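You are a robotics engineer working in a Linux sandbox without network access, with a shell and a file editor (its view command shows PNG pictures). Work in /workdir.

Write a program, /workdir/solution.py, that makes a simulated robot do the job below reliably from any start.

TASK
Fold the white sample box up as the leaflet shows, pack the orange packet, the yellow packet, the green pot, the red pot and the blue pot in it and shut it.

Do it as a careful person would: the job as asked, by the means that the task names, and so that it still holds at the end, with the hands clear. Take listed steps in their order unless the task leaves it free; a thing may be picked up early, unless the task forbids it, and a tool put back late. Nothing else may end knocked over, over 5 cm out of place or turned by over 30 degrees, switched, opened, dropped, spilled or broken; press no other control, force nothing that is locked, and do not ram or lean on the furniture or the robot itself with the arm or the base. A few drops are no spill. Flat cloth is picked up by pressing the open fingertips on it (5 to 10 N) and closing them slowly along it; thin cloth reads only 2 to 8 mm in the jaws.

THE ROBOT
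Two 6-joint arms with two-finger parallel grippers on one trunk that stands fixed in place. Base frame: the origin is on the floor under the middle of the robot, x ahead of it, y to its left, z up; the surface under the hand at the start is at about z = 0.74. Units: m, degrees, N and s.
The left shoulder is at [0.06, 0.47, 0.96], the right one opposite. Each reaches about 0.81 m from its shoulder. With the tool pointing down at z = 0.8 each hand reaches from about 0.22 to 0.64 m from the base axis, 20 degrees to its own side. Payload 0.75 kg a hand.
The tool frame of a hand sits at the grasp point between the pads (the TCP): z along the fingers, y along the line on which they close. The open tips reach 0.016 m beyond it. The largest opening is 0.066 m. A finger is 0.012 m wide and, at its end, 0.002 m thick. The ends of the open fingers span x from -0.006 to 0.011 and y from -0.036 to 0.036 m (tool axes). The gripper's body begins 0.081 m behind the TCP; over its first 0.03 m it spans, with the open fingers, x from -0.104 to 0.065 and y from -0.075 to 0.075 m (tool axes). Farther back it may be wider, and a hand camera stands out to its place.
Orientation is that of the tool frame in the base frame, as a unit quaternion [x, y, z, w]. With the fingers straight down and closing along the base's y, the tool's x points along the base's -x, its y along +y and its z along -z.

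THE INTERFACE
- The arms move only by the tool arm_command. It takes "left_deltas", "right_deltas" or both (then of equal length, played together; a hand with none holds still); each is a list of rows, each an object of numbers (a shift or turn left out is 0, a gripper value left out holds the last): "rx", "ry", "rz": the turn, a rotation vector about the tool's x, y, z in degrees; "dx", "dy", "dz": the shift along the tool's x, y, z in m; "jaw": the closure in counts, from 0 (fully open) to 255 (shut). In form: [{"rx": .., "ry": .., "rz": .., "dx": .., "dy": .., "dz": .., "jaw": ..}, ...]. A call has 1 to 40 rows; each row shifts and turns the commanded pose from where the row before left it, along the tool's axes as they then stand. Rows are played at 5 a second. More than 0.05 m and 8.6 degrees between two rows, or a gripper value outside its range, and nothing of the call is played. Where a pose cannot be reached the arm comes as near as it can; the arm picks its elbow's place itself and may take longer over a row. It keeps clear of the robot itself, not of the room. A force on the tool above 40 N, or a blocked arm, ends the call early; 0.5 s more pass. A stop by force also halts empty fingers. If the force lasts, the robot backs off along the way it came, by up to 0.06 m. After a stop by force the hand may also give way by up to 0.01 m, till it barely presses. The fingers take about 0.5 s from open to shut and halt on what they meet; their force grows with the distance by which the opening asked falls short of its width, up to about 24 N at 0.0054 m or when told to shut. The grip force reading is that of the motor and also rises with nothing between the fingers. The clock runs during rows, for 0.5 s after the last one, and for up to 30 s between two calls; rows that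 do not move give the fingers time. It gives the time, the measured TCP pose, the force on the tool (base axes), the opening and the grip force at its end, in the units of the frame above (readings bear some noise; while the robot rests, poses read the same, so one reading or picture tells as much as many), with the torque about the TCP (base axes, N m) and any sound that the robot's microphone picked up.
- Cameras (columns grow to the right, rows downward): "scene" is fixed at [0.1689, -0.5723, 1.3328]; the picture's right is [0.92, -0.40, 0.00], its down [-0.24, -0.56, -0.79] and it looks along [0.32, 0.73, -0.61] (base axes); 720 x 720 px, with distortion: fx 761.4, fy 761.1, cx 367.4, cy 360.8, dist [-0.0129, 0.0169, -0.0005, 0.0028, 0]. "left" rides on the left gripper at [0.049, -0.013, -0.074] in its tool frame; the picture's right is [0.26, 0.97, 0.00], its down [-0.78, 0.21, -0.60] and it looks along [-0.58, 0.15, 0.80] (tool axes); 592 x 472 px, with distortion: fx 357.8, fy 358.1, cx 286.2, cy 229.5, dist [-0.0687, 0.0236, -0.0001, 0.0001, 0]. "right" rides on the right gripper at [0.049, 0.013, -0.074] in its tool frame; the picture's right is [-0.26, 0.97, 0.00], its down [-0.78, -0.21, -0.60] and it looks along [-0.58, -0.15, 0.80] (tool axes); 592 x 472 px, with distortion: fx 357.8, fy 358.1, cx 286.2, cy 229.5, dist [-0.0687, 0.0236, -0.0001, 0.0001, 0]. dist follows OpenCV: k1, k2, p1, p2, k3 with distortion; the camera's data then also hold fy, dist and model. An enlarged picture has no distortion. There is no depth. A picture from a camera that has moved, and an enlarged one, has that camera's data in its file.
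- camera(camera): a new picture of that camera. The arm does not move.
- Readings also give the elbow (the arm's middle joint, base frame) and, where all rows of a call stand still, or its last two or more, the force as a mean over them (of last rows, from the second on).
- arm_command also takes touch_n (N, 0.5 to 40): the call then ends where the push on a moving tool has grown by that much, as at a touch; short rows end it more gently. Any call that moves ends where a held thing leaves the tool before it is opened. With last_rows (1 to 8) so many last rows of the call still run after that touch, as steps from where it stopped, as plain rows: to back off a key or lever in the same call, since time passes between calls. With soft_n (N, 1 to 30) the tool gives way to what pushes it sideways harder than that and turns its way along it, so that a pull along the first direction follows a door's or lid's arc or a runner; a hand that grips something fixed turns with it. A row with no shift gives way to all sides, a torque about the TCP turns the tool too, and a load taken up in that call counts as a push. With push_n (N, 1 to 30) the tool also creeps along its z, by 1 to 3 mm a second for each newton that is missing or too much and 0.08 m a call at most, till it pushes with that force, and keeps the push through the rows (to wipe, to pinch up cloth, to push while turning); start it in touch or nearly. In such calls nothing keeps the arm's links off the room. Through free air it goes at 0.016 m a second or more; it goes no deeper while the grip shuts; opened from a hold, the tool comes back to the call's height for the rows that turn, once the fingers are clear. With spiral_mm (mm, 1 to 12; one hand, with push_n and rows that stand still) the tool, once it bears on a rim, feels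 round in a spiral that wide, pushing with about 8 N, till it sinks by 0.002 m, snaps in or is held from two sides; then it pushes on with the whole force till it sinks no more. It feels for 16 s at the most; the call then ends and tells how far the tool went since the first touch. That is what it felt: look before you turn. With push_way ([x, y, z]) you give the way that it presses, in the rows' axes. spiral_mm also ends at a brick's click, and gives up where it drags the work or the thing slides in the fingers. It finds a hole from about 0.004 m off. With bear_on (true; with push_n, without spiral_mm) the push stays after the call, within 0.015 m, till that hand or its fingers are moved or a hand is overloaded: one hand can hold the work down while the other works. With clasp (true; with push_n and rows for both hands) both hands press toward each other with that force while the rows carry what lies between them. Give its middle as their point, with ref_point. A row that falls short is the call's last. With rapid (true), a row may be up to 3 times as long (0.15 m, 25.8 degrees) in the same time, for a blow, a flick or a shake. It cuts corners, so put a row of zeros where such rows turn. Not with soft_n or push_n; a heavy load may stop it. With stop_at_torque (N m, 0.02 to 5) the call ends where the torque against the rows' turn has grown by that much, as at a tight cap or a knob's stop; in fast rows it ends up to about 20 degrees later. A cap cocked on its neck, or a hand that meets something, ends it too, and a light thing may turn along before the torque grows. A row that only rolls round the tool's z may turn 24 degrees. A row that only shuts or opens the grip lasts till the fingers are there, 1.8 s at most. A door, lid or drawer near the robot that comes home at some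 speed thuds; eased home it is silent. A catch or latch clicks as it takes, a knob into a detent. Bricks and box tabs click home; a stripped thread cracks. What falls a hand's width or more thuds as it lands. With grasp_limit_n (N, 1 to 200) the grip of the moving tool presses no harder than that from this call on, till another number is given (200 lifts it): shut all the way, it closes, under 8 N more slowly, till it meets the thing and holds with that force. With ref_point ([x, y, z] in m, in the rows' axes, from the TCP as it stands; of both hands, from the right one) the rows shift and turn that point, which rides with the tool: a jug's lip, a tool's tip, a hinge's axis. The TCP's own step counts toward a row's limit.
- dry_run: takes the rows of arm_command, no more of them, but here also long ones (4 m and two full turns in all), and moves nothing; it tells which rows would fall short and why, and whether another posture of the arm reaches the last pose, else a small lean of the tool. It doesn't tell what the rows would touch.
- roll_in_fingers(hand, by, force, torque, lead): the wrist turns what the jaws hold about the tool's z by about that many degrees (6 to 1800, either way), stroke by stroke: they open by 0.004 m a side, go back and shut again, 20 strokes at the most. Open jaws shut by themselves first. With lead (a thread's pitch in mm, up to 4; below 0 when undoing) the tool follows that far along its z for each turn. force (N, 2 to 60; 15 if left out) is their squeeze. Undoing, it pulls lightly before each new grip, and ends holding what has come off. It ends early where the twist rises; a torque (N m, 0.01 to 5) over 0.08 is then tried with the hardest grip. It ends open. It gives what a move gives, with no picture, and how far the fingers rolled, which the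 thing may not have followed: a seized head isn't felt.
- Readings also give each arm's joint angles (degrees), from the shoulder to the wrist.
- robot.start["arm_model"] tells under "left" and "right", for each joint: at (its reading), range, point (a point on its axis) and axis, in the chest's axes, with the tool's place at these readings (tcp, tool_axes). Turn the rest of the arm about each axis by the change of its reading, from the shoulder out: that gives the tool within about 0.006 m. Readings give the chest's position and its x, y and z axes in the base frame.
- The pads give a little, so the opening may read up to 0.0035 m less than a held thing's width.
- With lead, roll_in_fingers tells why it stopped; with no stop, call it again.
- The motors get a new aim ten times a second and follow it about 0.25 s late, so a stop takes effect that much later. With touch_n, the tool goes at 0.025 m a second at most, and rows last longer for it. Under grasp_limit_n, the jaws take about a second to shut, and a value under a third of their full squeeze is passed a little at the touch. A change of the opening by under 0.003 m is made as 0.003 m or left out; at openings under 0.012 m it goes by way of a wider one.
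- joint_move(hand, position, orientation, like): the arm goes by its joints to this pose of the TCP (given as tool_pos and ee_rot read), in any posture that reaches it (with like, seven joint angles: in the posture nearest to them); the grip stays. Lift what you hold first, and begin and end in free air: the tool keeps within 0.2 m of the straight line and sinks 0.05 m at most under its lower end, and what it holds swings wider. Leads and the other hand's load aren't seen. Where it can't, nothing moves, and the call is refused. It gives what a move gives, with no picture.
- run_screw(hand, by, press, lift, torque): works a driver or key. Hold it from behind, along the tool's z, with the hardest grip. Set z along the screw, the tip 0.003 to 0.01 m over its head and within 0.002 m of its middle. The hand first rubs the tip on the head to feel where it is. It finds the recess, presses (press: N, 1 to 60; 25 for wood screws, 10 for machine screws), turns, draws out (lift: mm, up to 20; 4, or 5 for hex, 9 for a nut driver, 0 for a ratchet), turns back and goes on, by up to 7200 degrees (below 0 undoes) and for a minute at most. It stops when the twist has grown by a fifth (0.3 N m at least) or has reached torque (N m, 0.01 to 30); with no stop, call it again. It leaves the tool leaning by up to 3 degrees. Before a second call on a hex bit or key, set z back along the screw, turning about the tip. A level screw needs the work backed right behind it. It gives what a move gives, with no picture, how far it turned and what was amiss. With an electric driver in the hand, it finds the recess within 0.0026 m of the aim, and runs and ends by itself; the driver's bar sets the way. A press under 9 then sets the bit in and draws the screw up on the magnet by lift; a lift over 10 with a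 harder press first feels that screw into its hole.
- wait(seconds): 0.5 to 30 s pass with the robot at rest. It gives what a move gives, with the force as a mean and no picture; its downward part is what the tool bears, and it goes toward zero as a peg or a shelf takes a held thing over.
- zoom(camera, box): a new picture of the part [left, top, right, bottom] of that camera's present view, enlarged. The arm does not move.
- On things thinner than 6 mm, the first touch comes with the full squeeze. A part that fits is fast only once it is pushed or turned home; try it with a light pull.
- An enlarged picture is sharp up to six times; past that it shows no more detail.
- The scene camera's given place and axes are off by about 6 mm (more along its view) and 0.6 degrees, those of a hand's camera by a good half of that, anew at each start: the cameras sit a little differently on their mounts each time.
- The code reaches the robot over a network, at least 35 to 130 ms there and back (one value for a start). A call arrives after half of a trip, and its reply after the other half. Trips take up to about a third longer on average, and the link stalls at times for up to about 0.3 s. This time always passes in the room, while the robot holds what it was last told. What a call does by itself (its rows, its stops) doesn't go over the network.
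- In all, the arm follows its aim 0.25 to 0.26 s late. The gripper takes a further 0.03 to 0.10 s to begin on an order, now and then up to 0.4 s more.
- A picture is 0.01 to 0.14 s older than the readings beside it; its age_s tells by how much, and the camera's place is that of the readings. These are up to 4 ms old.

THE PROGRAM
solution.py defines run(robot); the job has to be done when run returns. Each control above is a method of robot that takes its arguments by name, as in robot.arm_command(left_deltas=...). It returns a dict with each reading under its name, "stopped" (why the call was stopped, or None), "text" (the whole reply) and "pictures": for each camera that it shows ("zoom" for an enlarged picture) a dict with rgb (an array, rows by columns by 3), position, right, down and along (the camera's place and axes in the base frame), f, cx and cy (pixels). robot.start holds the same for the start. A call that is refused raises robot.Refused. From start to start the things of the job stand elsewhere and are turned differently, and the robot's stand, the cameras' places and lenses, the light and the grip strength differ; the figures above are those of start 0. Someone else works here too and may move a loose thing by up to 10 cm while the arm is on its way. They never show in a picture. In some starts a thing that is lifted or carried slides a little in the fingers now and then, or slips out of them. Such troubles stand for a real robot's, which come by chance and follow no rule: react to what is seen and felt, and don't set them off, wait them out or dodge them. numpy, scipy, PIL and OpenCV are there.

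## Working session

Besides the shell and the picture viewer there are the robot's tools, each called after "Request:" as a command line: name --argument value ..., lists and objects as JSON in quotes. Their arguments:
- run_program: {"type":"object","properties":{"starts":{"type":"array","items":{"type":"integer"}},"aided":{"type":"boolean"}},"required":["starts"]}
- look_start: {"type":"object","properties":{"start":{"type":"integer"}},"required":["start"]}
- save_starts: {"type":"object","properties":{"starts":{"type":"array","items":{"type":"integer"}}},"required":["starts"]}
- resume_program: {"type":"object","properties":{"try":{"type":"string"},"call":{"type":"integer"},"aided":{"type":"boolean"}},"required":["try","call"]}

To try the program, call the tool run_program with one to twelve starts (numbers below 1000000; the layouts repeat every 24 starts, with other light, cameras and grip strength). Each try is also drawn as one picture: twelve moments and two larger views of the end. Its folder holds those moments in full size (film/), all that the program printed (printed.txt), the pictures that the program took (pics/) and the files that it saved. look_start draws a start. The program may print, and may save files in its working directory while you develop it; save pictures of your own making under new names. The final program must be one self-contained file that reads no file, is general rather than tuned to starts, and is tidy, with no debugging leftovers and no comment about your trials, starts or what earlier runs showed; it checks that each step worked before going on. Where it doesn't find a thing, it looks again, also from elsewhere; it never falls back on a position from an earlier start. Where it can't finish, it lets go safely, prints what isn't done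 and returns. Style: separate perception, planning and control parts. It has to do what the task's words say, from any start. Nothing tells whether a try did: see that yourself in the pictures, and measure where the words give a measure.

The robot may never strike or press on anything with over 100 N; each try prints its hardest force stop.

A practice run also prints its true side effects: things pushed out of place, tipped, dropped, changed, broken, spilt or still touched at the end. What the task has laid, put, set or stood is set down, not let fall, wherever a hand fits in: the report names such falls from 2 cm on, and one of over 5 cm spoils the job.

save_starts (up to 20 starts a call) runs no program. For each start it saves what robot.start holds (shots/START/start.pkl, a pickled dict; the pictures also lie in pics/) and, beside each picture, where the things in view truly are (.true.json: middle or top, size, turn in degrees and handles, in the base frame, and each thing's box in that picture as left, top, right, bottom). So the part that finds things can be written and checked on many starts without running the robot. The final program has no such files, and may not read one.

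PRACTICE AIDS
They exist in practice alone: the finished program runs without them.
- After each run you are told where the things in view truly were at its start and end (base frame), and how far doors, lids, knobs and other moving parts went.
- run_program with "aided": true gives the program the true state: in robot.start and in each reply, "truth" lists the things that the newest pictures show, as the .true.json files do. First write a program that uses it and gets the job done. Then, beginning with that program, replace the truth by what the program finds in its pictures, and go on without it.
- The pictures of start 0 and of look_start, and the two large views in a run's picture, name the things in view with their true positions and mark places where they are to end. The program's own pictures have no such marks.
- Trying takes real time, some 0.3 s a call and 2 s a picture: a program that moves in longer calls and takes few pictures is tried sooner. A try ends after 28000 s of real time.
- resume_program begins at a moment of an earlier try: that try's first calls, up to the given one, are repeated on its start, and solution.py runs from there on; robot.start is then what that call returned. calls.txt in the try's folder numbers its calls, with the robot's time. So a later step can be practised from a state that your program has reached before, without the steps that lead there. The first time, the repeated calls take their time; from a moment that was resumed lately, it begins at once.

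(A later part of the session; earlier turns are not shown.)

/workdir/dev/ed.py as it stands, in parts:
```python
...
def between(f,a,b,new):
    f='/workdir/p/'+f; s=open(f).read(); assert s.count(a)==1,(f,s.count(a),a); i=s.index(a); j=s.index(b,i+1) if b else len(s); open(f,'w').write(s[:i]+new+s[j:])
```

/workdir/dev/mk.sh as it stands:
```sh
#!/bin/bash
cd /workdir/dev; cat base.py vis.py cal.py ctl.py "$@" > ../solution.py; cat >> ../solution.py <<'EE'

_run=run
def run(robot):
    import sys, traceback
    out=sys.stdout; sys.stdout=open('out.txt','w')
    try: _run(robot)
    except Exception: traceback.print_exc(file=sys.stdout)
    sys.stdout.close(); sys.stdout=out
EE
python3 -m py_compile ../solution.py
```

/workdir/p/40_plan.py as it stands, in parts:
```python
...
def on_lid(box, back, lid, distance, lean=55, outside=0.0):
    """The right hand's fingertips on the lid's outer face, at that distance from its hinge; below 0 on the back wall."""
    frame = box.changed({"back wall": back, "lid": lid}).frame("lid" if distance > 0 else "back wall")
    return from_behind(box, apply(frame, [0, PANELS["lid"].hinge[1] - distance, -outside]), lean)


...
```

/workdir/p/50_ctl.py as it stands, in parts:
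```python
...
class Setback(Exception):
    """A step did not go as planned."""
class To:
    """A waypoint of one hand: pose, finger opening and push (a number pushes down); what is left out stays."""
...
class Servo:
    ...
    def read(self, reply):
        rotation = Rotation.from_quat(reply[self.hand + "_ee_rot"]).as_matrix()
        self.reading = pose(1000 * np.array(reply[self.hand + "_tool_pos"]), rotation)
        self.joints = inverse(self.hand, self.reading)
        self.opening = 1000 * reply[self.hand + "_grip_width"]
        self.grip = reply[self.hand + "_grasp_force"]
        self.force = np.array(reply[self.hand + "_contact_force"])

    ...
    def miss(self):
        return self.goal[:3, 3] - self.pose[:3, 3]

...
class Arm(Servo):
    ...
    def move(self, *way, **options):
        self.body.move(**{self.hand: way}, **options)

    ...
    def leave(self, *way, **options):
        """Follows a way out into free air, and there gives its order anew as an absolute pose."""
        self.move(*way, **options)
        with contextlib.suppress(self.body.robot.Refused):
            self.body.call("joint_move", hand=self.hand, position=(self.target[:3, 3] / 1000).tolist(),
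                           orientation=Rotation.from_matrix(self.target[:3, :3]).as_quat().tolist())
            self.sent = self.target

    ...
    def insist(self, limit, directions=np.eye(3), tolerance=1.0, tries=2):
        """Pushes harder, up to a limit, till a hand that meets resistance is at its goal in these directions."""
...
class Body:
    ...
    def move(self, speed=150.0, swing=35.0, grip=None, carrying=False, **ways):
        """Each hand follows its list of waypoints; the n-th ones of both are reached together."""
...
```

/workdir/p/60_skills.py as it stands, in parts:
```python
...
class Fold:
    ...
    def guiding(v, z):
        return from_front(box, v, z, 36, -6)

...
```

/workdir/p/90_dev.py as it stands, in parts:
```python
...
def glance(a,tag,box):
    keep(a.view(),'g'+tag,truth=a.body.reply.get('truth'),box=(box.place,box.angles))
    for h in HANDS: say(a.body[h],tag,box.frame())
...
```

```bash
cd /workdir/p; cat 50_ctl.py; cat 20_box.py
```

```text
# =====================================================================================
# Control
# =====================================================================================

JOINT_FRICTION = np.array([0.08, 0.62, 0.42, 0.12, 0.15, 0.10])  # lag of each joint, degrees
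JOINT_SAG = np.array([0.0, -0.45, -0.2, 0.1, 0.1, -0.1])
JOINT_STIFFNESS = np.array([62, 250, 180, 45, 70, 15]) * 1000.0  # N mm / rad
ROW_TIME, ROWS_PER_CALL, FULL_GRIP = 0.2, 40, 200
GENTLY = 55.0  # mm/s; at this speed a stop on force comes in good time


class Setback(Exception):
    """A step did not go as planned."""


class To:
    """A waypoint of one hand: pose, finger opening and push (a number pushes down); what is left out stays."""

    def __init__(self, pose=None, width=None, push=None, rows=1):
        self.pose, self.width, self.rows = pose, width, rows
        self.push = -push * Z if np.isscalar(push) else push


def pause(seconds):
    return To(rows=max(1, round(seconds / ROW_TIME)))


class Servo:
    """One arm's errors of reading and of following, and the rows that make up for them."""

    def __init__(self, hand, reply):
        self.hand = hand
        self.errors = np.zeros(15)  # joint offsets, camera mount twist, base shift
        self.trim, self.nudge, self.drag = JOINT_SAG.copy(), np.zeros(6), np.zeros(6)
        self.push, self.mount = np.zeros(3), np.eye(4)
        self.read(reply)
        self.width = self.opening
        self.goal, self.goal_joints = self.pose, self.joints
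        self.sent = self.target = self.reading

    def read(self, reply):
        rotation = Rotation.from_quat(reply[self.hand + "_ee_rot"]).as_matrix()
        self.reading = pose(1000 * np.array(reply[self.hand + "_tool_pos"]), rotation)
        self.joints = inverse(self.hand, self.reading)
        self.opening = 1000 * reply[self.hand + "_grip_width"]
        self.grip = reply[self.hand + "_grasp_force"]
        self.force = np.array(reply[self.hand + "_contact_force"])

    @property
    def pose(self):
        return true_pose(self.hand, self.joints, self.errors)

    def order(self, goal):
        """The pose to command, so that the tool truly comes to the goal and pushes as asked."""
        q = inverse(self.hand, pose(-self.errors[12:]) @ goal) - self.errors[:6]
        step = wrap(q - self.goal_joints)
        self.nudge *= np.exp(-np.abs(step[:3]).max() / 3)
        self.drag = np.clip(self.drag + step / 0.12, -1, 1)
        self.goal, self.goal_joints = goal, q
        bend = np.degrees(self.push @ jacobian(self.hand, q) / JOINT_STIFFNESS) if self.push.any() else np.zeros(6)
        self.drag = np.where(np.abs(bend) > 1.5 * JOINT_FRICTION, np.sign(bend), self.drag)
        return forward(self.hand, q + self.trim + self.nudge + JOINT_FRICTION * self.drag + bend)

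    def aim(self, goal, width, push, moved):
        """The order and the jaw value of the next row."""
        if moved:
            self.push = push
            self.target = self.order(goal)
        if width is None:
            return self.target, {}
        self.width = width
        return self.target, {"jaw": int(round(np.clip(255 * (1 - width / OPEN), 0, 255)))}

    def row(self, target, jaw):
        step = twist_of(inv(self.sent) @ target)
        if np.abs(step).max() < 1e-3:
            return jaw or {"dx": 0.0}
        step *= min(1.0, 49 / (np.linalg.norm(step[:3]) + 1e-9), 8.5 / (np.linalg.norm(step[3:]) + 1e-9))
        self.sent = self.sent @ twist(step)
        return dict(zip(("dx", "dy", "dz", "rx", "ry", "rz"), map(float, step / [1000, 1000, 1000, 1, 1, 1]))) | jaw

    def correct(self):
        """Takes the remaining position error into the next orders."""
        error = np.zeros(6)
        reach = jacobian(self.hand, self.goal_joints)[:, :3]
        error[:3] = np.degrees(np.linalg.solve(reach.T @ reach + 400 * np.eye(3), reach.T @ self.miss()))
        error = np.clip(error, -1.5, 1.5)
        self.trim += 0.4 * error
        self.nudge = 0.4 * error + 0.6 * self.nudge
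        self.drag = np.clip(self.drag + error / 0.25, -1, 1)

    def bearing_down(self, reading):
        """The push with which a hand that stands on something comes to this upward force reading."""
        return self.push - np.clip(reading - self.force[2], -12, 10) * Z

    def miss(self):
        return self.goal[:3, 3] - self.pose[:3, 3]

    def restart(self):
        """After a call that ended early, the robot goes on from where the tool stands."""
        self.push, self.goal_joints = np.zeros(3), self.joints
        self.sent = self.target = self.order(self.pose)


class Arm(Servo):
    """The moves of one arm, while the other holds still."""

    def __init__(self, hand, body):
        super().__init__(hand, body.reply)
        self.body = body

    def move(self, *way, **options):
        self.body.move(**{self.hand: way}, **options)

    def travel(self, goal, width=OPEN, then=()):
        """Goes straight through free air, turning the wrist the way round that its joints allow."""
        start = self.goal
        q0, q1 = inverse(self.hand, start), inverse(self.hand, goal)
        count = int(np.ceil(max(np.abs(q1 - q0).max() / 45, 1)))
        way = [within_reach(self.hand, pose(blend(start, goal, share)[:3, 3], forward(self.hand, q0 + share * (q1 - q0))[:3, :3]))
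               for share in np.arange(1, count) / count]
        self.move(*way, To(goal, width), *then, speed=220, swing=42, grip=None if width is None else FULL_GRIP, carrying=width is None)

    def come_down(self, goal, width, height=80):
        """Travels to above a pose in free air, comes down to it and settles there."""
        self.travel(within_reach(self.hand, raised(goal, height)), width)
        self.move(goal, To(), speed=GENTLY)
        self.settle()

    def leave(self, *way, **options):
        """Follows a way out into free air, and there gives its order anew as an absolute pose."""
        self.move(*way, **options)
        with contextlib.suppress(self.body.robot.Refused):
            self.body.call("joint_move", hand=self.hand, position=(self.target[:3, 3] / 1000).tolist(),
                           orientation=Rotation.from_matrix(self.target[:3, :3]).as_quat().tolist())
            self.sent = self.target

    def lift_off(self, height=90):
        self.leave(To(push=0, rows=2), within_reach(self.hand, raised(self.goal, height)))

    def settle(self, tolerance=1.5, tries=4, **options):
        """Works a hand that hangs free onto its goal against sag and friction."""
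        for _ in range(tries):
            if np.linalg.norm(self.miss()) < tolerance:
                break
            self.correct()
            self.move(self.goal, To(), **options)

    def insist(self, limit, directions=np.eye(3), tolerance=1.0, tries=2):
        """Pushes harder, up to a limit, till a hand that meets resistance is at its goal in these directions."""
        for _ in range(tries):
            miss = directions @ self.miss()
            if np.linalg.norm(miss) < tolerance:
                break
            J = directions @ jacobian(self.hand, self.goal_joints)
            push = self.push + np.linalg.solve(J / JOINT_STIFFNESS @ J.T, miss) @ directions
            self.move(To(push=push * min(1.0, limit / np.linalg.norm(push)), rows=2), To())

    def bear_down(self, reading, tries=1):
        """Changes the downward push of a hand that stands on something till the force reads as asked."""
        for _ in range(tries):
            if abs(self.force[2] - reading) > 3:
                self.move(To(push=self.bearing_down(reading), rows=2), To())

    def touch_down(self, goal, reading):
        """Lowers the hand from just above a surface, and pushes on it."""
        self.move(raised(goal, 1), To(), speed=25)
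        self.bear_down(reading, 4)

    def pin(self, goal, width, reading=27):
        """Holds the box down with the fingertips, till lift_off."""
        self.come_down(raised(goal, 12), width, 105)
        self.touch_down(goal, reading)

    def view(self):
        shot = self.body.call("camera", camera=self.hand)["pictures"][self.hand]
        self.mount = inv(self.reading) @ camera_pose(shot)
        return View(shot, true_camera(self.hand, self.joints, self.mount, self.errors))

    def view_from(self, goal):
        self.travel(goal, then=[pause(0.6)])
        return self.view()


class Body:
    """Plays waypoints on both arms."""

    def __init__(self, robot):
        self.robot, self.reply = robot, robot.start
        self.arms = {hand: Arm(hand, self) for hand in HANDS}
        self.clicks = 0
        self.calls = 0  #dev

    def __getitem__(self, hand):
        return self.arms[hand]

    def call(self, name, **arguments):
        self.calls += 1  #dev
        self.reply = getattr(self.robot, name)(**arguments)
        self.clicks += self.reply["text"].count("click")
        debug_reply(self, name)  #dev
        for arm in self.arms.values():
            if arm.hand + "_tool_pos" in self.reply:
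                arm.read(self.reply)
        return self.reply

    def give_up(self, reason):
        for arm in self.arms.values():
            arm.restart()
        raise Setback(reason)

    def move(self, speed=150.0, swing=35.0, grip=None, carrying=False, **ways):
        """Each hand follows its list of waypoints; the n-th ones of both are reached together."""
        ways = {hand: [w if isinstance(w, To) else To(w) for w in way] for hand, way in ways.items()}
        rows = {hand: [] for hand in ways}
        for points in itertools.zip_longest(*ways.values(), fillvalue=To()):
            count = max(self.rows_for(self[hand], to, speed, swing) for hand, to in zip(ways, points))
            for hand, to in zip(ways, points):
                rows[hand] += self.rows_to(self[hand], to, count)
        if any(jaw for r in rows.values() for _, jaw in r):  # the arm follows a row later than the fingers do
            rows = {hand: list(zip([t for t, _ in r] + [r[-1][0]], [{}] + [jaw for _, jaw in r])) for hand, r in rows.items()}
        self.play(rows, carrying, {} if grip is None else {"grasp_limit_n": grip})

    def play(self, rows, carrying, options):
        """Sends the rows. When the robot drops its orders at a lost hold, they are taken up again."""
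        while any(rows.values()):
            before = {hand: self[hand].force for hand in HANDS}
            part = {hand + "_deltas": [self[hand].row(*row) for row in r[:ROWS_PER_CALL]] for hand, r in rows.items()}
            try:
                reply = self.call("arm_command", **part, **options)
            except self.robot.Refused as refusal:
                self.give_up(str(refusal))
            stop = reply["stopped"] or ""
            lost = "left the tool" in stop and not carrying
            short = any(float(m) > 0.008 or float(deg) > 3 for m, deg in re.findall(r"short by ([\d.]+) m and ([\d.]+)", reply["text"]))
            if (stop and not lost) or short:
                self.give_up(stop or "a pose was out of reach")
            played = int(re.search(r"\d+", stop).group()) if lost else ROWS_PER_CALL
            slack = any(np.linalg.norm(self[hand].force - before[hand]) > 12 for hand in HANDS if hand not in rows)
            rows = {hand: r[played:] for hand, r in rows.items()}
            if lost or slack:
                count = max(2, *map(len, rows.values()))
                for hand, arm in self.arms.items():
                    arm.sent = arm.reading
                    rows[hand] = (rows.get(hand, []) + [(arm.target, {})] * count)[:count]

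    @staticmethod
    def rows_for(arm, to, speed, swing):
        if to.pose is None:
            return to.rows
        step = twist_of(inv(arm.goal) @ to.pose)
        seconds = max(np.linalg.norm(step[:3]) / speed, np.linalg.norm(step[3:]) / swing)
        return max(to.rows, int(np.ceil(seconds / ROW_TIME - 1e-6)))

    @staticmethod
    def rows_to(arm, to, count):
        start, width, push = arm.goal, arm.width, arm.push
        moved = to.pose is not None or to.push is not None
        rows = []
        for share in np.arange(1, count + 1) / count:
            rows.append(arm.aim(start if to.pose is None else blend(start, to.pose, share),
                                None if to.width is None else width + share * (to.width - width),
                                push if to.push is None else push + share * (to.push - push), moved))
        return rows

    def wait(self, seconds):
        self.call("wait", seconds=seconds)


# ------------------------------------------------------------------------------- the box
# Box axes: u across (to the far side), v toward the front wall, origin under the floor's middle.

CARD = 3.0


class Panel:
    """A convex panel of the flat blank, hinged on its parent at a point; outward leads to its free edge."""

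    def __init__(self, parent, hinge, outward, depth, outline):
        self.parent, self.depth = parent, depth
        self.outward = np.array([*outward, 0.0])
        self.hinge = np.array([*hinge, CARD / 2])
        self.corners = np.array([(u, v, 0.0) for u, v in outline])
        self.sides = np.roll(self.corners, -1, 0) - self.corners
        self.normals = np.array([unit(np.cross(side, Z)) for side in self.sides])

    def distance(self, points):
        """About how far points lie outside the outline; below 0 inside."""
        return (points @ self.normals.T - (self.corners * self.normals).sum(1)).max(-1)

    def rim(self, step=4.0):
        """Points round the outline, each with its outward normal."""
        return np.array([(corner + share * side, normal)
                         for corner, side, normal in zip(self.corners, self.sides, self.normals)
                         for length in [np.linalg.norm(side)] if length > 6
                         for share in np.linspace(2, length - 2, int(length / step)) / length])


def make_panels():
    """The blank, with every outline counter-clockwise."""

    def mirrored(outline):
        return [(-u, v) for u, v in reversed(outline)]

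    panels = {name: Panel(parent, (0, v), (0, np.sign(v)), depth, half + mirrored(half)) for name, parent, v, depth, half in (
        ("floor", None, 0, 0, [(101.5, -81.5), (101.5, 81.5)]),
        ("front wall", "floor", 81.5, 48.1, [(103, 81.5), (102.8, 129.6)]),
        ("wall top", "front wall", 129.6, 53.8, [(99.3, 129.6), (99.1, 136.4)]),
        ("inner wall", "wall top", 136.4, 47, [(99.1, 136.4), (96.3, 183.4)]),
        ("back wall", "floor", -81.5, 48, [(101.9, -129.5), (101.9, -81.5)]),
        ("lid", "back wall", -129.5, 153, [(97.8, -282.5), (97.8, -129.5)]),
        ("flap", "lid", -282.5, 40.1, [(80.9, -322.6), (92.9, -282.5)]),
    )}
    wing = [(97.2, -276.9), (137.4, -260.8), (137.4, -180.1), (129.2, -163.7), (121.1, -151.4), (113.1, -142.7),
            (105.2, -137.6), (97.2, -135.8)]
    for name, m in (("far", 1), ("near", -1)):
        for part, parent, hinge, outward, depth, outline in (
            ("side", "floor", (101.5, 0), (1, 0), 48.5, [(101.5, -80), (150, -80), (150, 80), (101.5, 80)]),
            ("front ear", name + " side", (126.5, 78.2), (0, 1), 60.8, [(105, 78.2), (148.1, 78.2), (148.2, 118.6), (138, 139), (105, 139)]),
            ("back ear", name + " side", (126.5, -78.2), (0, -1), 55.8, [(105, -134), (138, -134), (148.2, -113.6), (148.1, -78.2), (105, -78.2)]),
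            ("wing", "lid", (97.2, -220), (1, 0), 40.2, wing),
            ("tab", "inner wall", (56, 183.4), (0, 1), 3, [(38.5, 183.4), (74, 183.4), (72, 186.4), (40.5, 186.4)]),
        ):
            panels[f"{name} {part}"] = Panel(parent, (m * hinge[0], hinge[1]), (m * outward[0], outward[1]), depth,
                                             outline if m > 0 else mirrored(outline))
    return panels


PANELS = make_panels()
CREASES = [name for name in PANELS if name != "floor" and not name.endswith("tab")]
FRONT, BACK = CHAINS = ("front wall", "wall top", "inner wall"), ("back wall", "lid")
LOCKED = {name: 89.5 for name in CREASES if name in FRONT or name.endswith(("side", "front ear"))}
SPRUNG, SHUT = {"back wall": 55, "lid": 57}, {"back wall": 89, "lid": 93, "flap": 86}


def lineage(name):
    """A panel and those by which it hangs on the floor."""
    return [name] + lineage(PANELS[name].parent) if name else []


class Box:
    """Where the box stands (x, y, yaw) and how far each crease is folded; the angles of vague creases aren't relied on."""

    def __init__(self, place, angles=None, vague=()):
        self.place, self.vague = np.array(place, float), set(vague)
        self.angles = dict.fromkeys(CREASES, 0.0) | (angles or {})
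        self.frames = {"floor": on_table(self.place)}

    def changed(self, angles=None, place=None):
        return Box(self.place if place is None else place, self.angles | (angles or {}), self.vague - set(angles or ()))

    def frame(self, name="floor"):
        """Takes flat-blank coordinates on that panel to the base frame."""
        if name not in self.frames:
            panel = PANELS[name]
            axis = [panel.outward[1], -panel.outward[0], 0]
            self.frames[name] = self.frame(panel.parent) @ about(panel.hinge, axis, self.angles.get(name, 0.0))
        return self.frames[name]

    def crease(self, name):
        """Frame on the underside of a panel's crease, fixed to its parent: x outward, y along, z up."""
        panel = PANELS[name]
        axes = np.column_stack([panel.outward, np.cross(Z, panel.outward), Z])
        return self.frame(panel.parent) @ pose(panel.hinge * [1, 1, 0], axes)

    def resting(self, point):
        """The point below or above this one where a thing rests: on the table, the floor or the lid."""
        for name in ("floor", "back wall", "lid"):
            local = apply(inv(self.frame(name)), point)
            if self.frame(name)[2, 2] > 0.9 and PANELS[name].distance(local) < 0:
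                return apply(self.frame(name), [*local[:2], CARD])
        return np.array([*point[:2], TABLE])

    def distance(self, points, names=PANELS):
        """About how far points are from these panels."""
        local = {name: apply(inv(self.frame(name)), points) for name in names}
        return np.min([np.hypot(np.maximum(PANELS[name].distance(p), 0), p[:, 2] - CARD / 2) for name, p in local.items()], axis=0) - CARD / 2

    def depths(self, eye, points):
        """For each panel, where the rays from the eye meet it (1 is at the points; inf if they miss)."""
        depths = []
        for name, panel in PANELS.items():
            back = inv(self.frame(name))
            start = apply(back, eye)
            way = apply(back, points) - start
            depth = (CARD / 2 - start[2]) / (way[:, 2] + 1e-9)
            depths.append(np.where((depth > 0) & (panel.distance(start + depth[:, None] * way) < 0.3), depth, np.inf))
        return np.array(depths)
```

```bash
cd /workdir/p; grep -n "def on_lid" -A22 40_plan.py; grep -n "def from_front" -A10 40_plan.py; grep -n "def from_behind" -A10 40_plan.py; cd /workdir; for s in 1 3 13 14 16 17; do echo "== $s"; grep -E "^\s+\. (ajar|65|push|73|81|home|off) " runs/085_start$s/out.txt | cut -c1-190 | sed -e 's/SF=[0-9]* SN=[0-9]* //' | head -24; done
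```

```text
198:def on_lid(box, back, lid, distance, lean=55, outside=0.0):
199-    """The right hand's fingertips on the lid's outer face, at that distance from its hinge; below 0 on the back wall."""
200-    frame = box.changed({"back wall": back, "lid": lid}).frame("lid" if distance > 0 else "back wall")
201-    return from_behind(box, apply(frame, [0, PANELS["lid"].hinge[1] - distance, -outside]), lean)
202-
203-
204-# -------------------------------------------------------------------------------- packing
205-
206-PACKING_X = 350.0  # here the hands reach every slot without leaning far
207-PACKED_AREA = np.array([[-88.0, -63.0], [88.0, 60.0]])  # clear of the wings and the flap that come down beside it
208-POT_SLOTS, PACKET_SLOTS = [(58, 22), (0, 22), (-58, 22)], [(34, -35), (-34, -35)]
209-STAGING = {"left": [(20, 145), (60, 215)], "right": [(0, -200), (-30, -130)]}
210-NUDGES = np.array([(u, v, 0.0) for u in (-6, -4, -2, 0, 2, 4, 6) for v in (-6, -4, -2, 0, 2, 5, 8, 11)])
211-
212-
213-def packed(box, item, margin=0.0):
214-    outline = apply(inv(box.frame()), item.outline())[:, :2]
215-    return np.all((outline >= PACKED_AREA[0] + margin) & (outline <= PACKED_AREA[1] - margin))
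216-
217-
218-def hold_pose(point, heading, lean):
219-    return tool_at(point + 16 * Z, pointing_down(heading, lean, heading), np.array([2.5, 0, 7]))
220-
188:def from_front(box, v, z, lean, edge):
189-    """The left hand leaning in over the front wall, with an edge of its fingertips at (v, z)."""
190-    return box.frame() @ tool_at([0, v, z], pointing_down(-90, lean, -90), np.array([edge, 0, 16]))
191-
192-
193-def from_behind(box, point, lean):
194-    """The right hand leaning in from behind the lid, with the upper edge of its fingertips at a point."""
195-    return tool_at(point, box.frame()[:3, :3] @ pointing_down(90, lean, 90), np.array([-1, 0, 16]))
196-
197-
198-def on_lid(box, back, lid, distance, lean=55, outside=0.0):
193:def from_behind(box, point, lean):
194-    """The right hand leaning in from behind the lid, with the upper edge of its fingertips at a point."""
195-    return tool_at(point, box.frame()[:3, :3] @ pointing_down(90, lean, 90), np.array([-1, 0, 16]))
196-
197-
198-def on_lid(box, back, lid, distance, lean=55, outside=0.0):
199-    """The right hand's fingertips on the lid's outer face, at that distance from its hinge; below 0 on the back wall."""
200-    frame = box.changed({"back wall": back, "lid": lid}).frame("lid" if distance > 0 else "back wall")
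201-    return from_behind(box, apply(frame, [0, PANELS["lid"].hinge[1] - distance, -outside]), lean)
202-
203-
== 1
  . push     l tip [-2.5 -2.2 72.3] miss [-3.  2. -0.] F [4. 2. 2.] w51.1 g0 WT=71 IW=4 FW=61 EFB=89 EFF=79 ENB=90 ENF=79 SF=73 @380,9,1,2
  . ajar     r tip [  3.1 -26.6 101. ] miss [-3. -1. -5.] F [-2. -4.  4.] w50.0 g0 LID=47 WT=93 FW=89 IW=86 FL=66 ENF=90 EFF=90 BW=90 WF=90 @350,19,1,1
  . 65       l tip [  1.1 113.2  75.8] miss [-1. -0. -2.] F [ 1.  0. -3.] w39.9 g0 LID=67 FL=66 WT=93 FW=89 BW=90 IW=86 ENF=90 EFF=90 EFB=90 @350,19,1,1
  . 65       r tip [  1.  -29.5  73.7] miss [-1. -0.  0.] F [-0. -1.  3.] w50.0 g0 LID=67 FL=66 WT=93 FW=89 BW=90 IW=86 ENF=90 EFF=90 EFB=90 @350,19,1,1
  . push     l tip [ 1.5 72.4 72.9] miss [-2. -0.  1.] F [-1.  4. -4.] w39.5 g0 FL=104 LID=63 WT=93 IW=86 FW=89 BW=90 ENF=90 EFF=90 WF=90 @351,21,1,1
  . push     r tip [  2.3 -29.5  76.8] miss [-2. -0. -3.] F [-4. -8. 13.] w50.0 g0 FL=104 LID=63 WT=93 IW=86 FW=89 BW=90 ENF=90 EFF=90 WF=90 @351,21,1,1
  . 73       l tip [-5.5 68.9 64.3] miss [ 5.  4. -1.] F [ 0. -1. -0.] w39.9 g0 WT=93 LID=88 FL=90 IW=86 FW=89 BW=87 ENF=90 EFF=90 EFB=89 @351,17,1,1
  . 73       r tip [  1.8 -30.4  58.4] miss [-2.  2.  7.] F [3. 2. 2.] w50.0 g0 WT=93 LID=88 FL=90 IW=86 FW=89 BW=87 ENF=90 EFF=90 EFB=89 @351,17,1,1
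  . 81       l tip [-6.3 67.3 64.7] miss [ 6.  7. -5.] F [0. 0. 2.] w39.9 g0 WT=93 LID=91 FL=88 IW=86 FW=89 BW=88 ENF=90 ENB=89 EFF=90 @350,18,1,1
  . 81       r tip [ -2.9 -25.8  55.2] miss [ 3. -1.  2.] F [-1. -2.  2.] w50.4 g0 WT=93 LID=91 FL=88 IW=86 FW=89 BW=88 ENF=90 ENB=89 EFF=90 @350,18,1,1
  . home     r tip [ -4.2 -25.2  50.9] miss [ 4. -0. -3.] F [-2. -4. 23.] w50.0 g0 LID=94 BW=88 ENB=90 EFB=90 WN=90 SN=90 FL=86 WT=93 WF=89 @350,18,1,1
  . off      r tip [ -0.5 -24.4 115. ] miss [ 0. -1.  3.] F [ 0.  1. -4.] w50.0 g0 LID=95 WT=93 BW=88 FW=89 IW=86 ENB=89 EFB=89 FL=85 WN=90 @350,18,1,1
== 3
  . push     l tip [-0.2 -3.  74.3] miss [-5.  3. -2.] F [3. 3. 4.] w50.8 g0 IW=4 WT=74 FW=54 EFB=88 EFF=76 ENB=87 ENF=75 SF=73 @379,85,1,0
  . ajar     r tip [  2.4 -26.4 101.4] miss [-2. -1. -5.] F [-3. -4.  4.] w50.0 g0 LID=47 WT=90 FW=89 IW=89 FL=69 ENF=90 EFF=90 BW=90 WF=93 @345,88,1,1
  . 65       l tip [  0.1 112.8  74.5] miss [-0.  0. -0.] F [ 3. -0. -2.] w40.0 g0 LID=66 FL=69 WT=90 FW=89 IW=89 BW=90 ENF=90 EFF=90 WN=95 @345,88,1,0
  . 65       r tip [ -0.1 -28.9  74.9] miss [ 0. -1. -1.] F [1. 1. 3.] w50.4 g1 LID=66 FL=69 WT=90 FW=89 IW=89 BW=90 ENF=90 EFF=90 WN=95 @345,88,1,0
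  . push     l tip [ 1.9 70.8 74.3] miss [-2.  1. -0.] F [-1.  5. -2.] w40.0 g0 FL=105 LID=62 WT=90 IW=89 FW=89 BW=90 ENF=90 EFF=90 WN=95 @347,90,1,0
  . push     r tip [  1.6 -28.9  77.5] miss [-2. -1. -4.] F [-2. -5. 11.] w50.0 g0 FL=105 LID=62 WT=90 IW=89 FW=89 BW=90 ENF=90 EFF=90 WN=95 @347,90,1,0
  . 73       l tip [-4.5 66.9 62.2] miss [4. 6. 1.] F [ 0.  0. -0.] w40.0 g0 WT=90 LID=93 FL=87 IW=89 FW=89 BW=87 ENF=90 EFF=90 ENB=89 @346,83,1,0
  . 73       r tip [ -1.5 -32.9  54.4] miss [ 1.  4. 11.] F [3. 3. 3.] w50.4 g0 WT=90 LID=93 FL=87 IW=89 FW=89 BW=87 ENF=90 EFF=90 ENB=89 @346,83,1,0
  . 81       l tip [-4.4 66.2 61.4] miss [ 4.  8. -2.] F [-0.  0.  1.] w40.0 g0 WT=90 LID=92 FL=88 IW=89 FW=89 BW=89 ENF=90 EFF=90 ENB=90 @346,84,1,0
  . 81       r tip [ -1.3 -26.2  53.4] miss [ 1. -0.  4.] F [ 0. -1.  1.] w50.0 g0 WT=90 LID=92 FL=88 IW=89 FW=89 BW=89 ENF=90 EFF=90 ENB=90 @346,84,1,0
  . home     r tip [ -1.4 -25.6  51.2] miss [ 1.  0. -3.] F [-2. -5. 23.] w50.0 g0 LID=93 BW=89 ENB=90 EFB=90 WN=95 WF=92 FL=87 WT=90 SN=90 @346,84,1,0
  . off      r tip [ -1.9 -25.4 112.5] miss [2. 0. 5.] F [ 0.  1. -3.] w50.0 g0 LID=93 WT=90 BW=87 FW=89 ENB=89 IW=90 FL=86 EFB=89 WN=95 @346,84,1,0
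== 13
  . push     l tip [-2.2 -3.1 71. ] miss [-3.  3.  1.] F [4. 3. 1.] w50.7 g0 WT=75 IW=4 FW=58 EFB=88 EFF=77 ENB=91 ENF=78 SF=72 @378,81,1,1
  . ajar     r tip [  4.8 -28.  101.8] miss [-5.  0. -6.] F [-2. -4.  4.] w50.2 g0 LID=46 WT=93 FW=89 IW=86 ENF=90 EFF=90 FL=70 WF=91 BW=90 @346,92,1,1
  . 65       l tip [ -1.9 114.   72.7] miss [ 2. -1.  1.] F [ 1. -0. -1.] w40.6 g0 LID=67 FL=70 WT=93 FW=89 IW=86 BW=90 ENF=90 EFB=90 EFF=90 @346,92,1,1
  . 65       r tip [  1.8 -30.   73.6] miss [-2.  0.  0.] F [-0. -2.  3.] w50.2 g0 LID=67 FL=70 WT=93 FW=89 IW=86 BW=90 ENF=90 EFB=90 EFF=90 @346,92,1,1
  . push     l tip [ 2.3 72.5 73.5] miss [-2. -0.  1.] F [-0.  3. -4.] w40.6 g0 FL=104 LID=63 WT=93 IW=86 FW=89 BW=90 EFF=90 ENF=90 WF=91 @347,93,1,1
  . push     r tip [  2.4 -29.8  76.3] miss [-2.  0. -2.] F [-3. -8. 12.] w50.2 g0 FL=104 LID=63 WT=93 IW=86 FW=89 BW=90 EFF=90 ENF=90 WF=91 @347,93,1,1
  . 73       l tip [-2.8 70.7 65.4] miss [ 3.  2. -2.] F [1. 4. 0.] w40.6 g0 FL=114 WT=93 LID=80 IW=86 FW=89 BW=86 ENF=90 EFF=90 EFB=89 @347,93,1,1
  . 73       r tip [  2.3 -29.3  65.8] miss [-2.  1. -1.] F [ 0. -4.  7.] w50.2 g0 FL=114 WT=93 LID=80 IW=86 FW=89 BW=86 ENF=90 EFF=90 EFB=89 @347,93,1,1
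  . 81       l tip [-7.5 67.6 60.6] miss [ 7.  6. -1.] F [-1.  1.  2.] w40.6 g0 WT=93 LID=94 IW=86 FL=86 FW=89 BW=88 ENF=90 EFF=90 EFB=89 @340,93,1,1
  . 81       r tip [ -2.9 -25.6  53.1] miss [ 3. -1.  4.] F [-1. -1.  1.] w50.2 g0 WT=93 LID=94 IW=86 FL=86 FW=89 BW=88 ENF=90 EFF=90 EFB=89 @340,93,1,1
  . home     r tip [ -2.5 -26.7  51.8] miss [ 2.  1. -4.] F [-3. -3. 22.] w50.2 g1 LID=94 BW=88 EFB=90 ENB=90 WF=90 WT=93 SF=90 WN=92 FL=85 @340,93,1,1
  . off      r tip [ -1.  -26.3 114.9] miss [1. 1. 3.] F [ 0. -1. -3.] w50.2 g0 LID=94 WT=93 BW=87 FW=89 EFB=89 IW=86 FL=86 ENB=89 WF=90 @340,93,1,1
== 14
  . push     l tip [-4.6 -3.1 73.1] miss [-0.  3. -1.] F [5. 2. 1.] w51.2 g0 WT=71 IW=4 FW=60 EFB=88 EFF=78 ENB=90 ENF=79 SF=73 @383,10,1,0
  . ajar     r tip [  2.8 -26.8  99.9] miss [-3. -1. -4.] F [-3. -3.  3.] w50.0 g0 LID=47 WT=90 FW=89 IW=89 FL=65 ENF=90 EFF=90 BW=90 WF=90 @350,14,1,0
  . 65       l tip [  0.4 113.3  74.4] miss [-0. -0. -0.] F [ 3. -3. -2.] w40.0 g0 LID=67 FL=65 WT=90 FW=89 BW=90 IW=89 EFB=90 EFF=90 ENF=90 @350,14,1,0
  . 65       r tip [  1.3 -29.4  73.3] miss [-1. -0.  0.] F [0. 0. 3.] w50.0 g0 LID=67 FL=65 WT=90 FW=89 BW=90 IW=89 EFB=90 EFF=90 ENF=90 @350,14,1,0
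  . push     l tip [ 1.9 73.1 72.2] miss [-2. -1.  2.] F [ 1.  5. -3.] w39.8 g0 FL=104 LID=63 WT=90 IW=89 FW=89 BW=90 EFF=90 ENF=90 EFB=90 @351,15,1,0
  . push     r tip [  2.3 -29.3  75.8] miss [-2. -0. -2.] F [-4. -7. 10.] w50.0 g0 FL=104 LID=63 WT=90 IW=89 FW=89 BW=90 EFF=90 ENF=90 EFB=90 @351,15,1,0
  . 73       l tip [-6.1 68.9 64. ] miss [ 6.  4. -1.] F [-1.  0.  0.] w40.0 g0 WT=90 LID=92 FL=87 IW=89 FW=89 BW=87 ENF=90 EFF=90 EFB=89 @347,10,1,0
  . 73       r tip [ -4.8 -32.3  54.6] miss [ 5.  4. 10.] F [3. 2. 3.] w50.3 g1 WT=90 LID=92 FL=87 IW=89 FW=89 BW=87 ENF=90 EFF=90 EFB=89 @347,10,1,0
  . 81       l tip [-6.2 67.2 64.8] miss [ 6.  7. -6.] F [1. 0. 2.] w40.0 g0 WT=90 LID=93 IW=89 FW=89 FL=88 BW=89 ENF=90 EFF=90 EFB=90 @347,11,1,0
  . 81       r tip [ -3.1 -25.8  53.1] miss [ 3. -1.  4.] F [-3. -3.  2.] w50.0 g0 WT=90 LID=93 IW=89 FW=89 FL=88 BW=89 ENF=90 EFF=90 EFB=90 @347,11,1,0
  . home     r tip [ -2.1 -24.   51.6] miss [ 2. -1. -4.] F [-1. -1. 26.] w50.0 g0 LID=94 BW=89 EFB=90 ENB=90 WF=89 WN=91 FL=86 WT=90 SF=90 @347,11,1,0
  . off      r tip [ -0.7 -24.1 118.1] miss [ 1. -1. -0.] F [ 2.  2. -1.] w50.0 g0 LID=94 WT=90 BW=88 FW=89 IW=89 EFB=89 FL=85 ENB=90 WF=89 @347,11,1,0
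== 16
  . push     l tip [-1.8 -2.1 73.2] miss [-3.  2. -1.] F [3. 2. 2.] w51.0 g0 WT=72 IW=3 FW=59 EFB=90 EFF=78 ENB=91 ENF=78 SF=73 @378,10,1,1
  . ajar     r tip [  2.4 -27.3 101.1] miss [-2. -0. -5.] F [-3. -3.  3.] w49.8 g0 LID=47 WT=91 FW=89 IW=88 FL=65 EFF=90 BW=90 WF=90 WN=94 @345,13,1,1
  . 65       l tip [  1.  112.3  75.2] miss [-1.  1. -1.] F [ 1. -0. -3.] w39.9 g0 LID=68 FL=65 WT=91 FW=89 BW=90 IW=88 EFF=90 EFB=90 ENB=91 @345,13,1,1
  . 65       r tip [  1.1 -29.   74.2] miss [-1. -1. -0.] F [ 0. -0.  4.] w49.9 g0 LID=68 FL=65 WT=91 FW=89 BW=90 IW=88 EFF=90 EFB=90 ENB=91 @345,13,1,1
  . push     l tip [ 0.1 70.9 73.9] miss [-0.  1.  0.] F [-2.  4.  2.] w39.9 g0 FL=89 LID=78 WT=91 IW=88 FW=89 BW=86 EFF=90 EFB=89 ENB=89 @345,9,1,1
  . push     r tip [  1.8 -31.6  70.9] miss [-2.  2.  3.] F [1. 1. 2.] w49.8 g0 FL=89 LID=78 WT=91 IW=88 FW=89 BW=86 EFF=90 EFB=89 ENB=89 @345,9,1,1
  . 73       l tip [-0.2 75.  61.3] miss [ 0. -2.  2.] F [-0.  4.  3.] w39.9 g0 FL=94 WT=91 LID=74 FW=89 IW=88 BW=91 EFF=90 EFB=91 ENB=91 @345,8,1,1
  . 73       r tip [  1.6 -27.7  69.8] miss [-2. -1. -4.] F [ -5. -12.  20.] w49.8 g0 FL=94 WT=91 LID=74 FW=89 IW=88 BW=91 EFF=90 EFB=91 ENB=91 @345,8,1,1
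  . 81       l tip [ 1.  78.3 57.2] miss [-1. -4.  2.] F [0. 6. 2.] w39.9 g0 FL=95 WT=91 LID=74 FW=89 IW=88 BW=91 EFF=90 EFB=106 ENB=106 @348,11,1,1
  . 81       r tip [  4.5 -24.2  70. ] miss [ -4.  -2. -13.] F [ -8. -16.  25.] w50.2 g1 FL=95 WT=91 LID=74 FW=89 IW=88 BW=91 EFF=90 EFB=106 ENB=106 @348,11,1,1
  . ajar     r tip [  2.7 -30.   97.7] miss [-3.  2. -2.] F [-3. -4.  1.] w50.1 g0 LID=57 WT=91 FW=89 IW=88 FL=69 EFF=90 BW=84 WF=90 WN=94 @349,37,2,0
  . 65       l tip [  2.2 112.2  76.3] miss [-2.  1. -2.] F [ 0.  1. -2.] w39.8 g0 LID=76 FL=69 WT=91 FW=89 BW=85 IW=88 EFF=90 EFB=89 ENB=89 @349,38,1,0
  . 65       r tip [  0.9 -29.7  73. ] miss [-1. -0.  1.] F [-1. -0.  3.] w50.1 g0 LID=76 FL=69 WT=91 FW=89 BW=85 IW=88 EFF=90 EFB=89 ENB=89 @349,38,1,0
  . push     l tip [ 0.1 72.  74. ] miss [-0.  0.  0.] F [-2.  4.  4.] w39.8 g0 FL=86 LID=77 WT=91 FW=89 IW=88 BW=86 EFF=90 EFB=89 WN=93 @349,34,1,0
  . push     r tip [  0.6 -29.8  72.2] miss [-1. -0.  2.] F [ 0. -2.  1.] w50.1 g0 FL=86 LID=77 WT=91 FW=89 IW=88 BW=86 EFF=90 EFB=89 WN=93 @349,34,1,0
  . 73       l tip [ 2.5 76.9 61.1] miss [-2. -4.  2.] F [-1.  6.  3.] w39.8 g0 FL=89 LID=74 WT=91 FW=89 IW=88 BW=91 EFF=90 WN=93 WF=90 @348,32,1,0
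  . 73       r tip [  0.8 -25.9  70.1] miss [-1. -2. -5.] F [ -6. -11.  21.] w50.1 g0 FL=89 LID=74 WT=91 FW=89 IW=88 BW=91 EFF=90 WN=93 WF=90 @348,32,1,0
  . 81       l tip [ 3.7 79.7 57. ] miss [-4. -6.  2.] F [0. 6. 3.] w39.8 g0 FL=91 WT=91 LID=73 FW=90 IW=88 BW=91 EFF=90 EFB=108 ENB=108 @351,34,1,0
  . 81       r tip [  3.8 -22.9  70.3] miss [ -4.  -3. -13.] F [ -9. -17.  27.] w50.8 g2 FL=91 WT=91 LID=73 FW=90 IW=88 BW=91 EFF=90 EFB=108 ENB=108 @351,34,1,0
  . home     r tip [  5.3 -20.9  70.4] miss [ -5.  -4. -22.] F [-3. -8. 36.] w50.4 g2 LID=74 BW=91 FL=88 EFB=108 ENB=108 WF=90 WN=93 WT=91 IW=88 @352,37,1,-1
  . off      r tip [  0.4 -26.4 115.2] miss [-0.  1.  3.] F [ 0. -0. -3.] w50.1 g0 LID=59 FL=14 WN=93 WF=90 WT=91 BW=78 FW=89 ENB=89 EFB=89 @350,34,1,0
  . ajar     r tip [  2.8 -28.3  97.8] miss [-3.  1. -2.] F [-2. -3.  2.] w49.8 g0 LID=62 WT=91 FW=89 IW=88 EFF=90 FL=14 BW=82 WF=90 WN=93 @350,35,2,0
  . 65       l tip [ -0.6 112.6  74.5] miss [ 1.  1. -0.] F [ 2. -1. -1.] w39.8 g0 LID=75 FL=14 WT=91 FW=89 IW=88 BW=85 EFF=90 EFB=89 WF=90 @350,35,1,0
  . 65       r tip [  0.8 -29.3  73.6] miss [-1. -1.  0.] F [-1. -0.  3.] w49.9 g0 LID=75 FL=14 WT=91 FW=89 IW=88 BW=85 EFF=90 EFB=89 WF=90 @350,35,1,0
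== 17
  . push     l tip [-0.6 -1.9 72.9] miss [-5.  2. -1.] F [4. 3. 2.] w51.3 g0 WT=73 IW=4 FW=56 EFB=88 EFF=77 ENB=89 ENF=76 SF=74 @379,48,1,0
  . ajar     r tip [  4.4 -26.7 100.3] miss [-4. -1. -4.] F [-3. -3.  3.] w49.6 g0 LID=47 WT=94 FW=89 IW=85 FL=65 EFF=90 ENF=90 BW=90 WF=89 @347,56,1,1
  . 65       l tip [  0.7 112.4  73.7] miss [-1.  1.  0.] F [-0.  2.  1.] w39.7 g0 LID=66 FL=65 WT=94 FW=89 IW=85 BW=90 EFF=90 EFB=90 ENF=90 @347,56,1,1
  . 65       r tip [  1.3 -29.4  74.8] miss [-1. -0. -1.] F [ 1. -0.  4.] w49.6 g0 LID=66 FL=65 WT=94 FW=89 IW=85 BW=90 EFF=90 EFB=90 ENF=90 @347,56,1,1
  . push     l tip [ 1.1 71.8 72.9] miss [-1.  0.  1.] F [-1.  6. -3.] w39.7 g0 FL=103 LID=61 WT=94 IW=85 FW=89 BW=90 ENF=90 EFF=90 WF=89 @349,58,1,1
  . push     r tip [  2.6 -29.6  78. ] miss [-3. -0. -4.] F [-2. -6. 11.] w49.6 g0 FL=103 LID=61 WT=94 IW=85 FW=89 BW=90 ENF=90 EFF=90 WF=89 @349,58,1,1
  . 73       l tip [-4.7 67.4 63.2] miss [ 5.  6. -0.] F [-0. -0.  0.] w39.7 g0 WT=94 LID=95 FW=89 IW=85 FL=85 BW=88 ENF=90 EFF=90 EFB=89 @344,51,1,1
  . 73       r tip [ -2.1 -32.9  52.5] miss [ 2.  4. 13.] F [ 1. -0.  5.] w49.6 g1 WT=94 LID=95 FW=89 IW=85 FL=85 BW=88 ENF=90 EFF=90 EFB=89 @344,51,1,1
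  . 81       l tip [-4.7 66.1 64.1] miss [ 5.  8. -5.] F [-0.  1.  2.] w39.7 g0 WT=94 LID=92 IW=85 FW=89 FL=88 BW=90 ENF=90 EFF=90 EFB=90 @345,54,1,1
  . 81       r tip [ -1.1 -26.9  52.6] miss [1. 0. 4.] F [-1. -2.  3.] w49.3 g0 WT=94 LID=92 IW=85 FW=89 FL=88 BW=90 ENF=90 EFF=90 EFB=90 @345,54,1,1
  . home     r tip [ -0.8 -26.2  52.3] miss [ 1.  1. -4.] F [-4. -6. 26.] w49.3 g0 LID=92 BW=90 EFB=90 ENB=90 WF=88 WN=92 WT=94 SF=90 FL=88 @345,54,1,1
  . off      r tip [  1.1 -24.6 116.1] miss [-1. -1.  2.] F [ 3.  3. -3.] w49.6 g0 LID=93 WT=94 BW=87 FW=89 IW=85 EFB=89 FL=86 ENB=89 WF=88 @346,55,1,1
```

```bash
cd /workdir; sed -n '/DONE pack/,$p' runs/085_start16/out.txt | grep -E "LOOK|DONE|SETBACK|pin|lift" | cut -c1-200 | head -12; cat p/mk.sh dev/mkx.sh p/final.sh dev/sm.sh
```

```text
== DONE pack call 949 t 0 real 2212
LOOK 103 r m950 149 0.88  [350.   8.   1.] err [-0.2  0.1  0.2] WT=90(82)
  . pin      l tip [-0.3 75.2 55. ] miss [ 0. -1. -0.] F [ 2. -4. 26.] w39.8 g0  tab[-7.5  0.5]WT=83 IW=96 FW=89 EFF=90 SN=89 SF=89 ENB=91 EFB=90 @346,11,2,0
  . lift75   r tip [ -49.7 -121.1  218.4] miss [-0.  1. -1.] F [-2. -6. -1.] w2.1 g20 WT=90 FW=89 IW=89 FL=45 EFF=90 WN=94 LID=12 SN=89 SF=89 @346,12,3,1 tilt1
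LOOK 104 r m972 139 0.83  [349.  10.   1.] err [-0.5 -0.   0.3] *BW=24(24) *FL=65(65)
  . pin      l tip [-0.2 74.1 54.4] miss [ 0. -0.  0.] F [ 2. -2. 22.] w39.8 g0 WT=90 FW=89 IW=89 EFF=90 SN=89 SF=89 ENB=91 EFB=90 BW=24 @345,12,2,1
SETBACK 1005 stopped in row 7 (right hand): the force on the tool passed its limit at 40 N (the readings are from after the stop); the commanded pose is now the measured one
LOOK 109 l m1013 216 0.94  [353.  34.  -0.] err [0.3 2.5 0.1] LID=57(43)
  . pin      l tip [-0.7 74.7 54.6] miss [ 1. -1.  0.] F [ 1. -1. 19.] w39.8 g0 WT=91 FW=89 IW=88 EFF=90 SN=89 SF=89 ENB=91 EFB=91 BW=50 @349,37,1,0
LOOK 114 l m1053 191 0.90  [355.  32.  -0.] err [0.2 1.8 0.3] FL=65(14)
  . pin      l tip [ 0.5 74.1 54.5] miss [-0. -0.  0.] F [ 1. -0. 14.] w39.8 g0 WT=91 FW=89 IW=88 EFF=90 SF=89 SN=89 LID=56 EFB=89 WF=90 @350,34,1,0
SETBACK 1082 stopped in row 4 (right hand): the force on the tool passed its limit at 40 N (the readings are from after the stop); the commanded pose is now the measured one
#!/bin/bash
# mk.sh [stop-step|-] [r]
cd /workdir/p; cat [1-8]*.py 90_dev.py > ../solution.py
[ -n "$1" ] && [ "$1" != - ] && echo "DEV['stop']='$1'" >> ../solution.py
[ -n "$2" ] && echo "DEV['resume']=True" >> ../solution.py
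cat >> ../solution.py <<'EE'

_run=run
def run(robot):
    import sys, traceback
    out=sys.stdout; sys.stdout=open('out.txt','w',buffering=1)
    try: _run(robot)
    except Exception: traceback.print_exc(file=sys.stdout,limit=-4)
    sys.stdout.close(); sys.stdout=out
EE
python3 -m py_compile ../solution.py
#!/bin/bash
# mkx.sh file : resume build whose steps are replaced by experiment(job)
cd /workdir/p; ./mk.sh - r; cat ../dev/$1 >> ../solution.py
cat >> ../solution.py <<'EE'

def _run(robot):
    job = Job(robot)
    dev_begin(job, job.steps())
    experiment(job)
EE
python3 -m py_compile ../solution.py
#!/bin/bash
cd /workdir/p; cat [1-8]*.py | grep -v '#dev$' | python3 -c "
import sys,re
s=sys.stdin.read()
s=re.sub(r'\n{4,}','\n\n\n',s).rstrip()+'\n'
open('/workdir/solution.py','w').write(s)"
python3 -m py_compile ../solution.py; python3 -m pyflakes ../solution.py 2>/dev/null
#!/bin/bash
for d in /workdir/runs/$1_start*; do echo -n "${d##*start}: "; grep -E "DONE|SETBACK|Stopped|folded|Error" $d/out.txt | grep -v raise | sed -E 's/== DONE ([a-z_]*) call ([0-9]*).*/\2/; s/stopped in row [0-9]* //; s/the force on the tool passed its limit at//; s/\(the readings.*//; s/; the commanded.*//; s/SETBACK/!/' | cut -c1-90 | tr '\n' ';'; echo; done
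```

```bash
cd /workdir; cat > /tmp/e.py <<'EOF'
exec(open('/workdir/dev/ed.py').read())
between('60_skills.py','''    for angle, v, z in ((73, 65, 69), (81, 66, 65)):''','''def press_lid_home''','''    for angle, v, z in ((73, 65, 69), (81, 66, 65)):
        body.move(left=[guiding(v, z), To()], right=[on_lid(box, 90, angle, 60, 40), To()], speed=20)
        right.insist(14)
        glance(left, str(angle), box)  #dev
        while right.miss()[2] < -2.5 and v > 54:  # the flap's edge stands on the front wall
            v -= 4
            left.move(guiding(v, 64), To(), speed=20)
            left.insist(14)
            glance(left, 'more%d' % v, box)  #dev
        if right.miss()[2] < -6:
            raise Setback("the flap does not go in")
    left.leave(To(guiding(100, 75), push=0), guiding(130, 130), speed=60)


''')
EOF
python3 /tmp/e.py; sed -n '/^def tuck_flap/,/^def press_lid_home/p' p/60_skills.py; cat dev/ed.py; cd p; ./mk.sh - r
```

```text
def tuck_flap(body, box):
    """The left hand leaves the front wall and guides the flap in behind it, while the right one brings the lid down."""
    left, right = body["left"], body["right"]

    def guiding(v, z):
        return from_front(box, v, z, 36, -6)

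    left.move(To(push=0, rows=2), from_front(box, 83, 56, 42, 8), from_front(box, 112, 66, 42, 8), To(), speed=60)
    body.move(left=[guiding(105, 80), To()], right=[on_lid(box, 90, 58, 68, 42), on_lid(box, 90, 65, 62, 40), To()], speed=40)
    left.settle()
    right.insist(10)
    glance(left, '65', box)  #dev
    left.move(guiding(64, 80), To(), speed=30)
    left.insist(8)
    glance(left, 'push', box)  #dev
    for angle, v, z in ((73, 65, 69), (81, 66, 65)):
        body.move(left=[guiding(v, z), To()], right=[on_lid(box, 90, angle, 60, 40), To()], speed=20)
        right.insist(14)
        glance(left, str(angle), box)  #dev
        while right.miss()[2] < -2.5 and v > 54:  # the flap's edge stands on the front wall
            v -= 4
            left.move(guiding(v, 64), To(), speed=20)
            left.insist(14)
            glance(left, 'more%d' % v, box)  #dev
        if right.miss()[2] < -6:
            raise Setback("the flap does not go in")
    left.leave(To(guiding(100, 75), push=0), guiding(130, 130), speed=60)


def press_lid_home(arm, box, dwell):
def sub(f,a,b):
    f='/workdir/p/'+f; s=open(f).read(); assert s.count(a)==1,(f,s.count(a),a); open(f,'w').write(s.replace(a,b))
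def between(f,a,b,new):
    f='/workdir/p/'+f; s=open(f).read(); assert s.count(a)==1,(f,s.count(a),a); i=s.index(a); j=s.index(b,i+1) if b else len(s); open(f,'w').write(s[:i]+new+s[j:])
```

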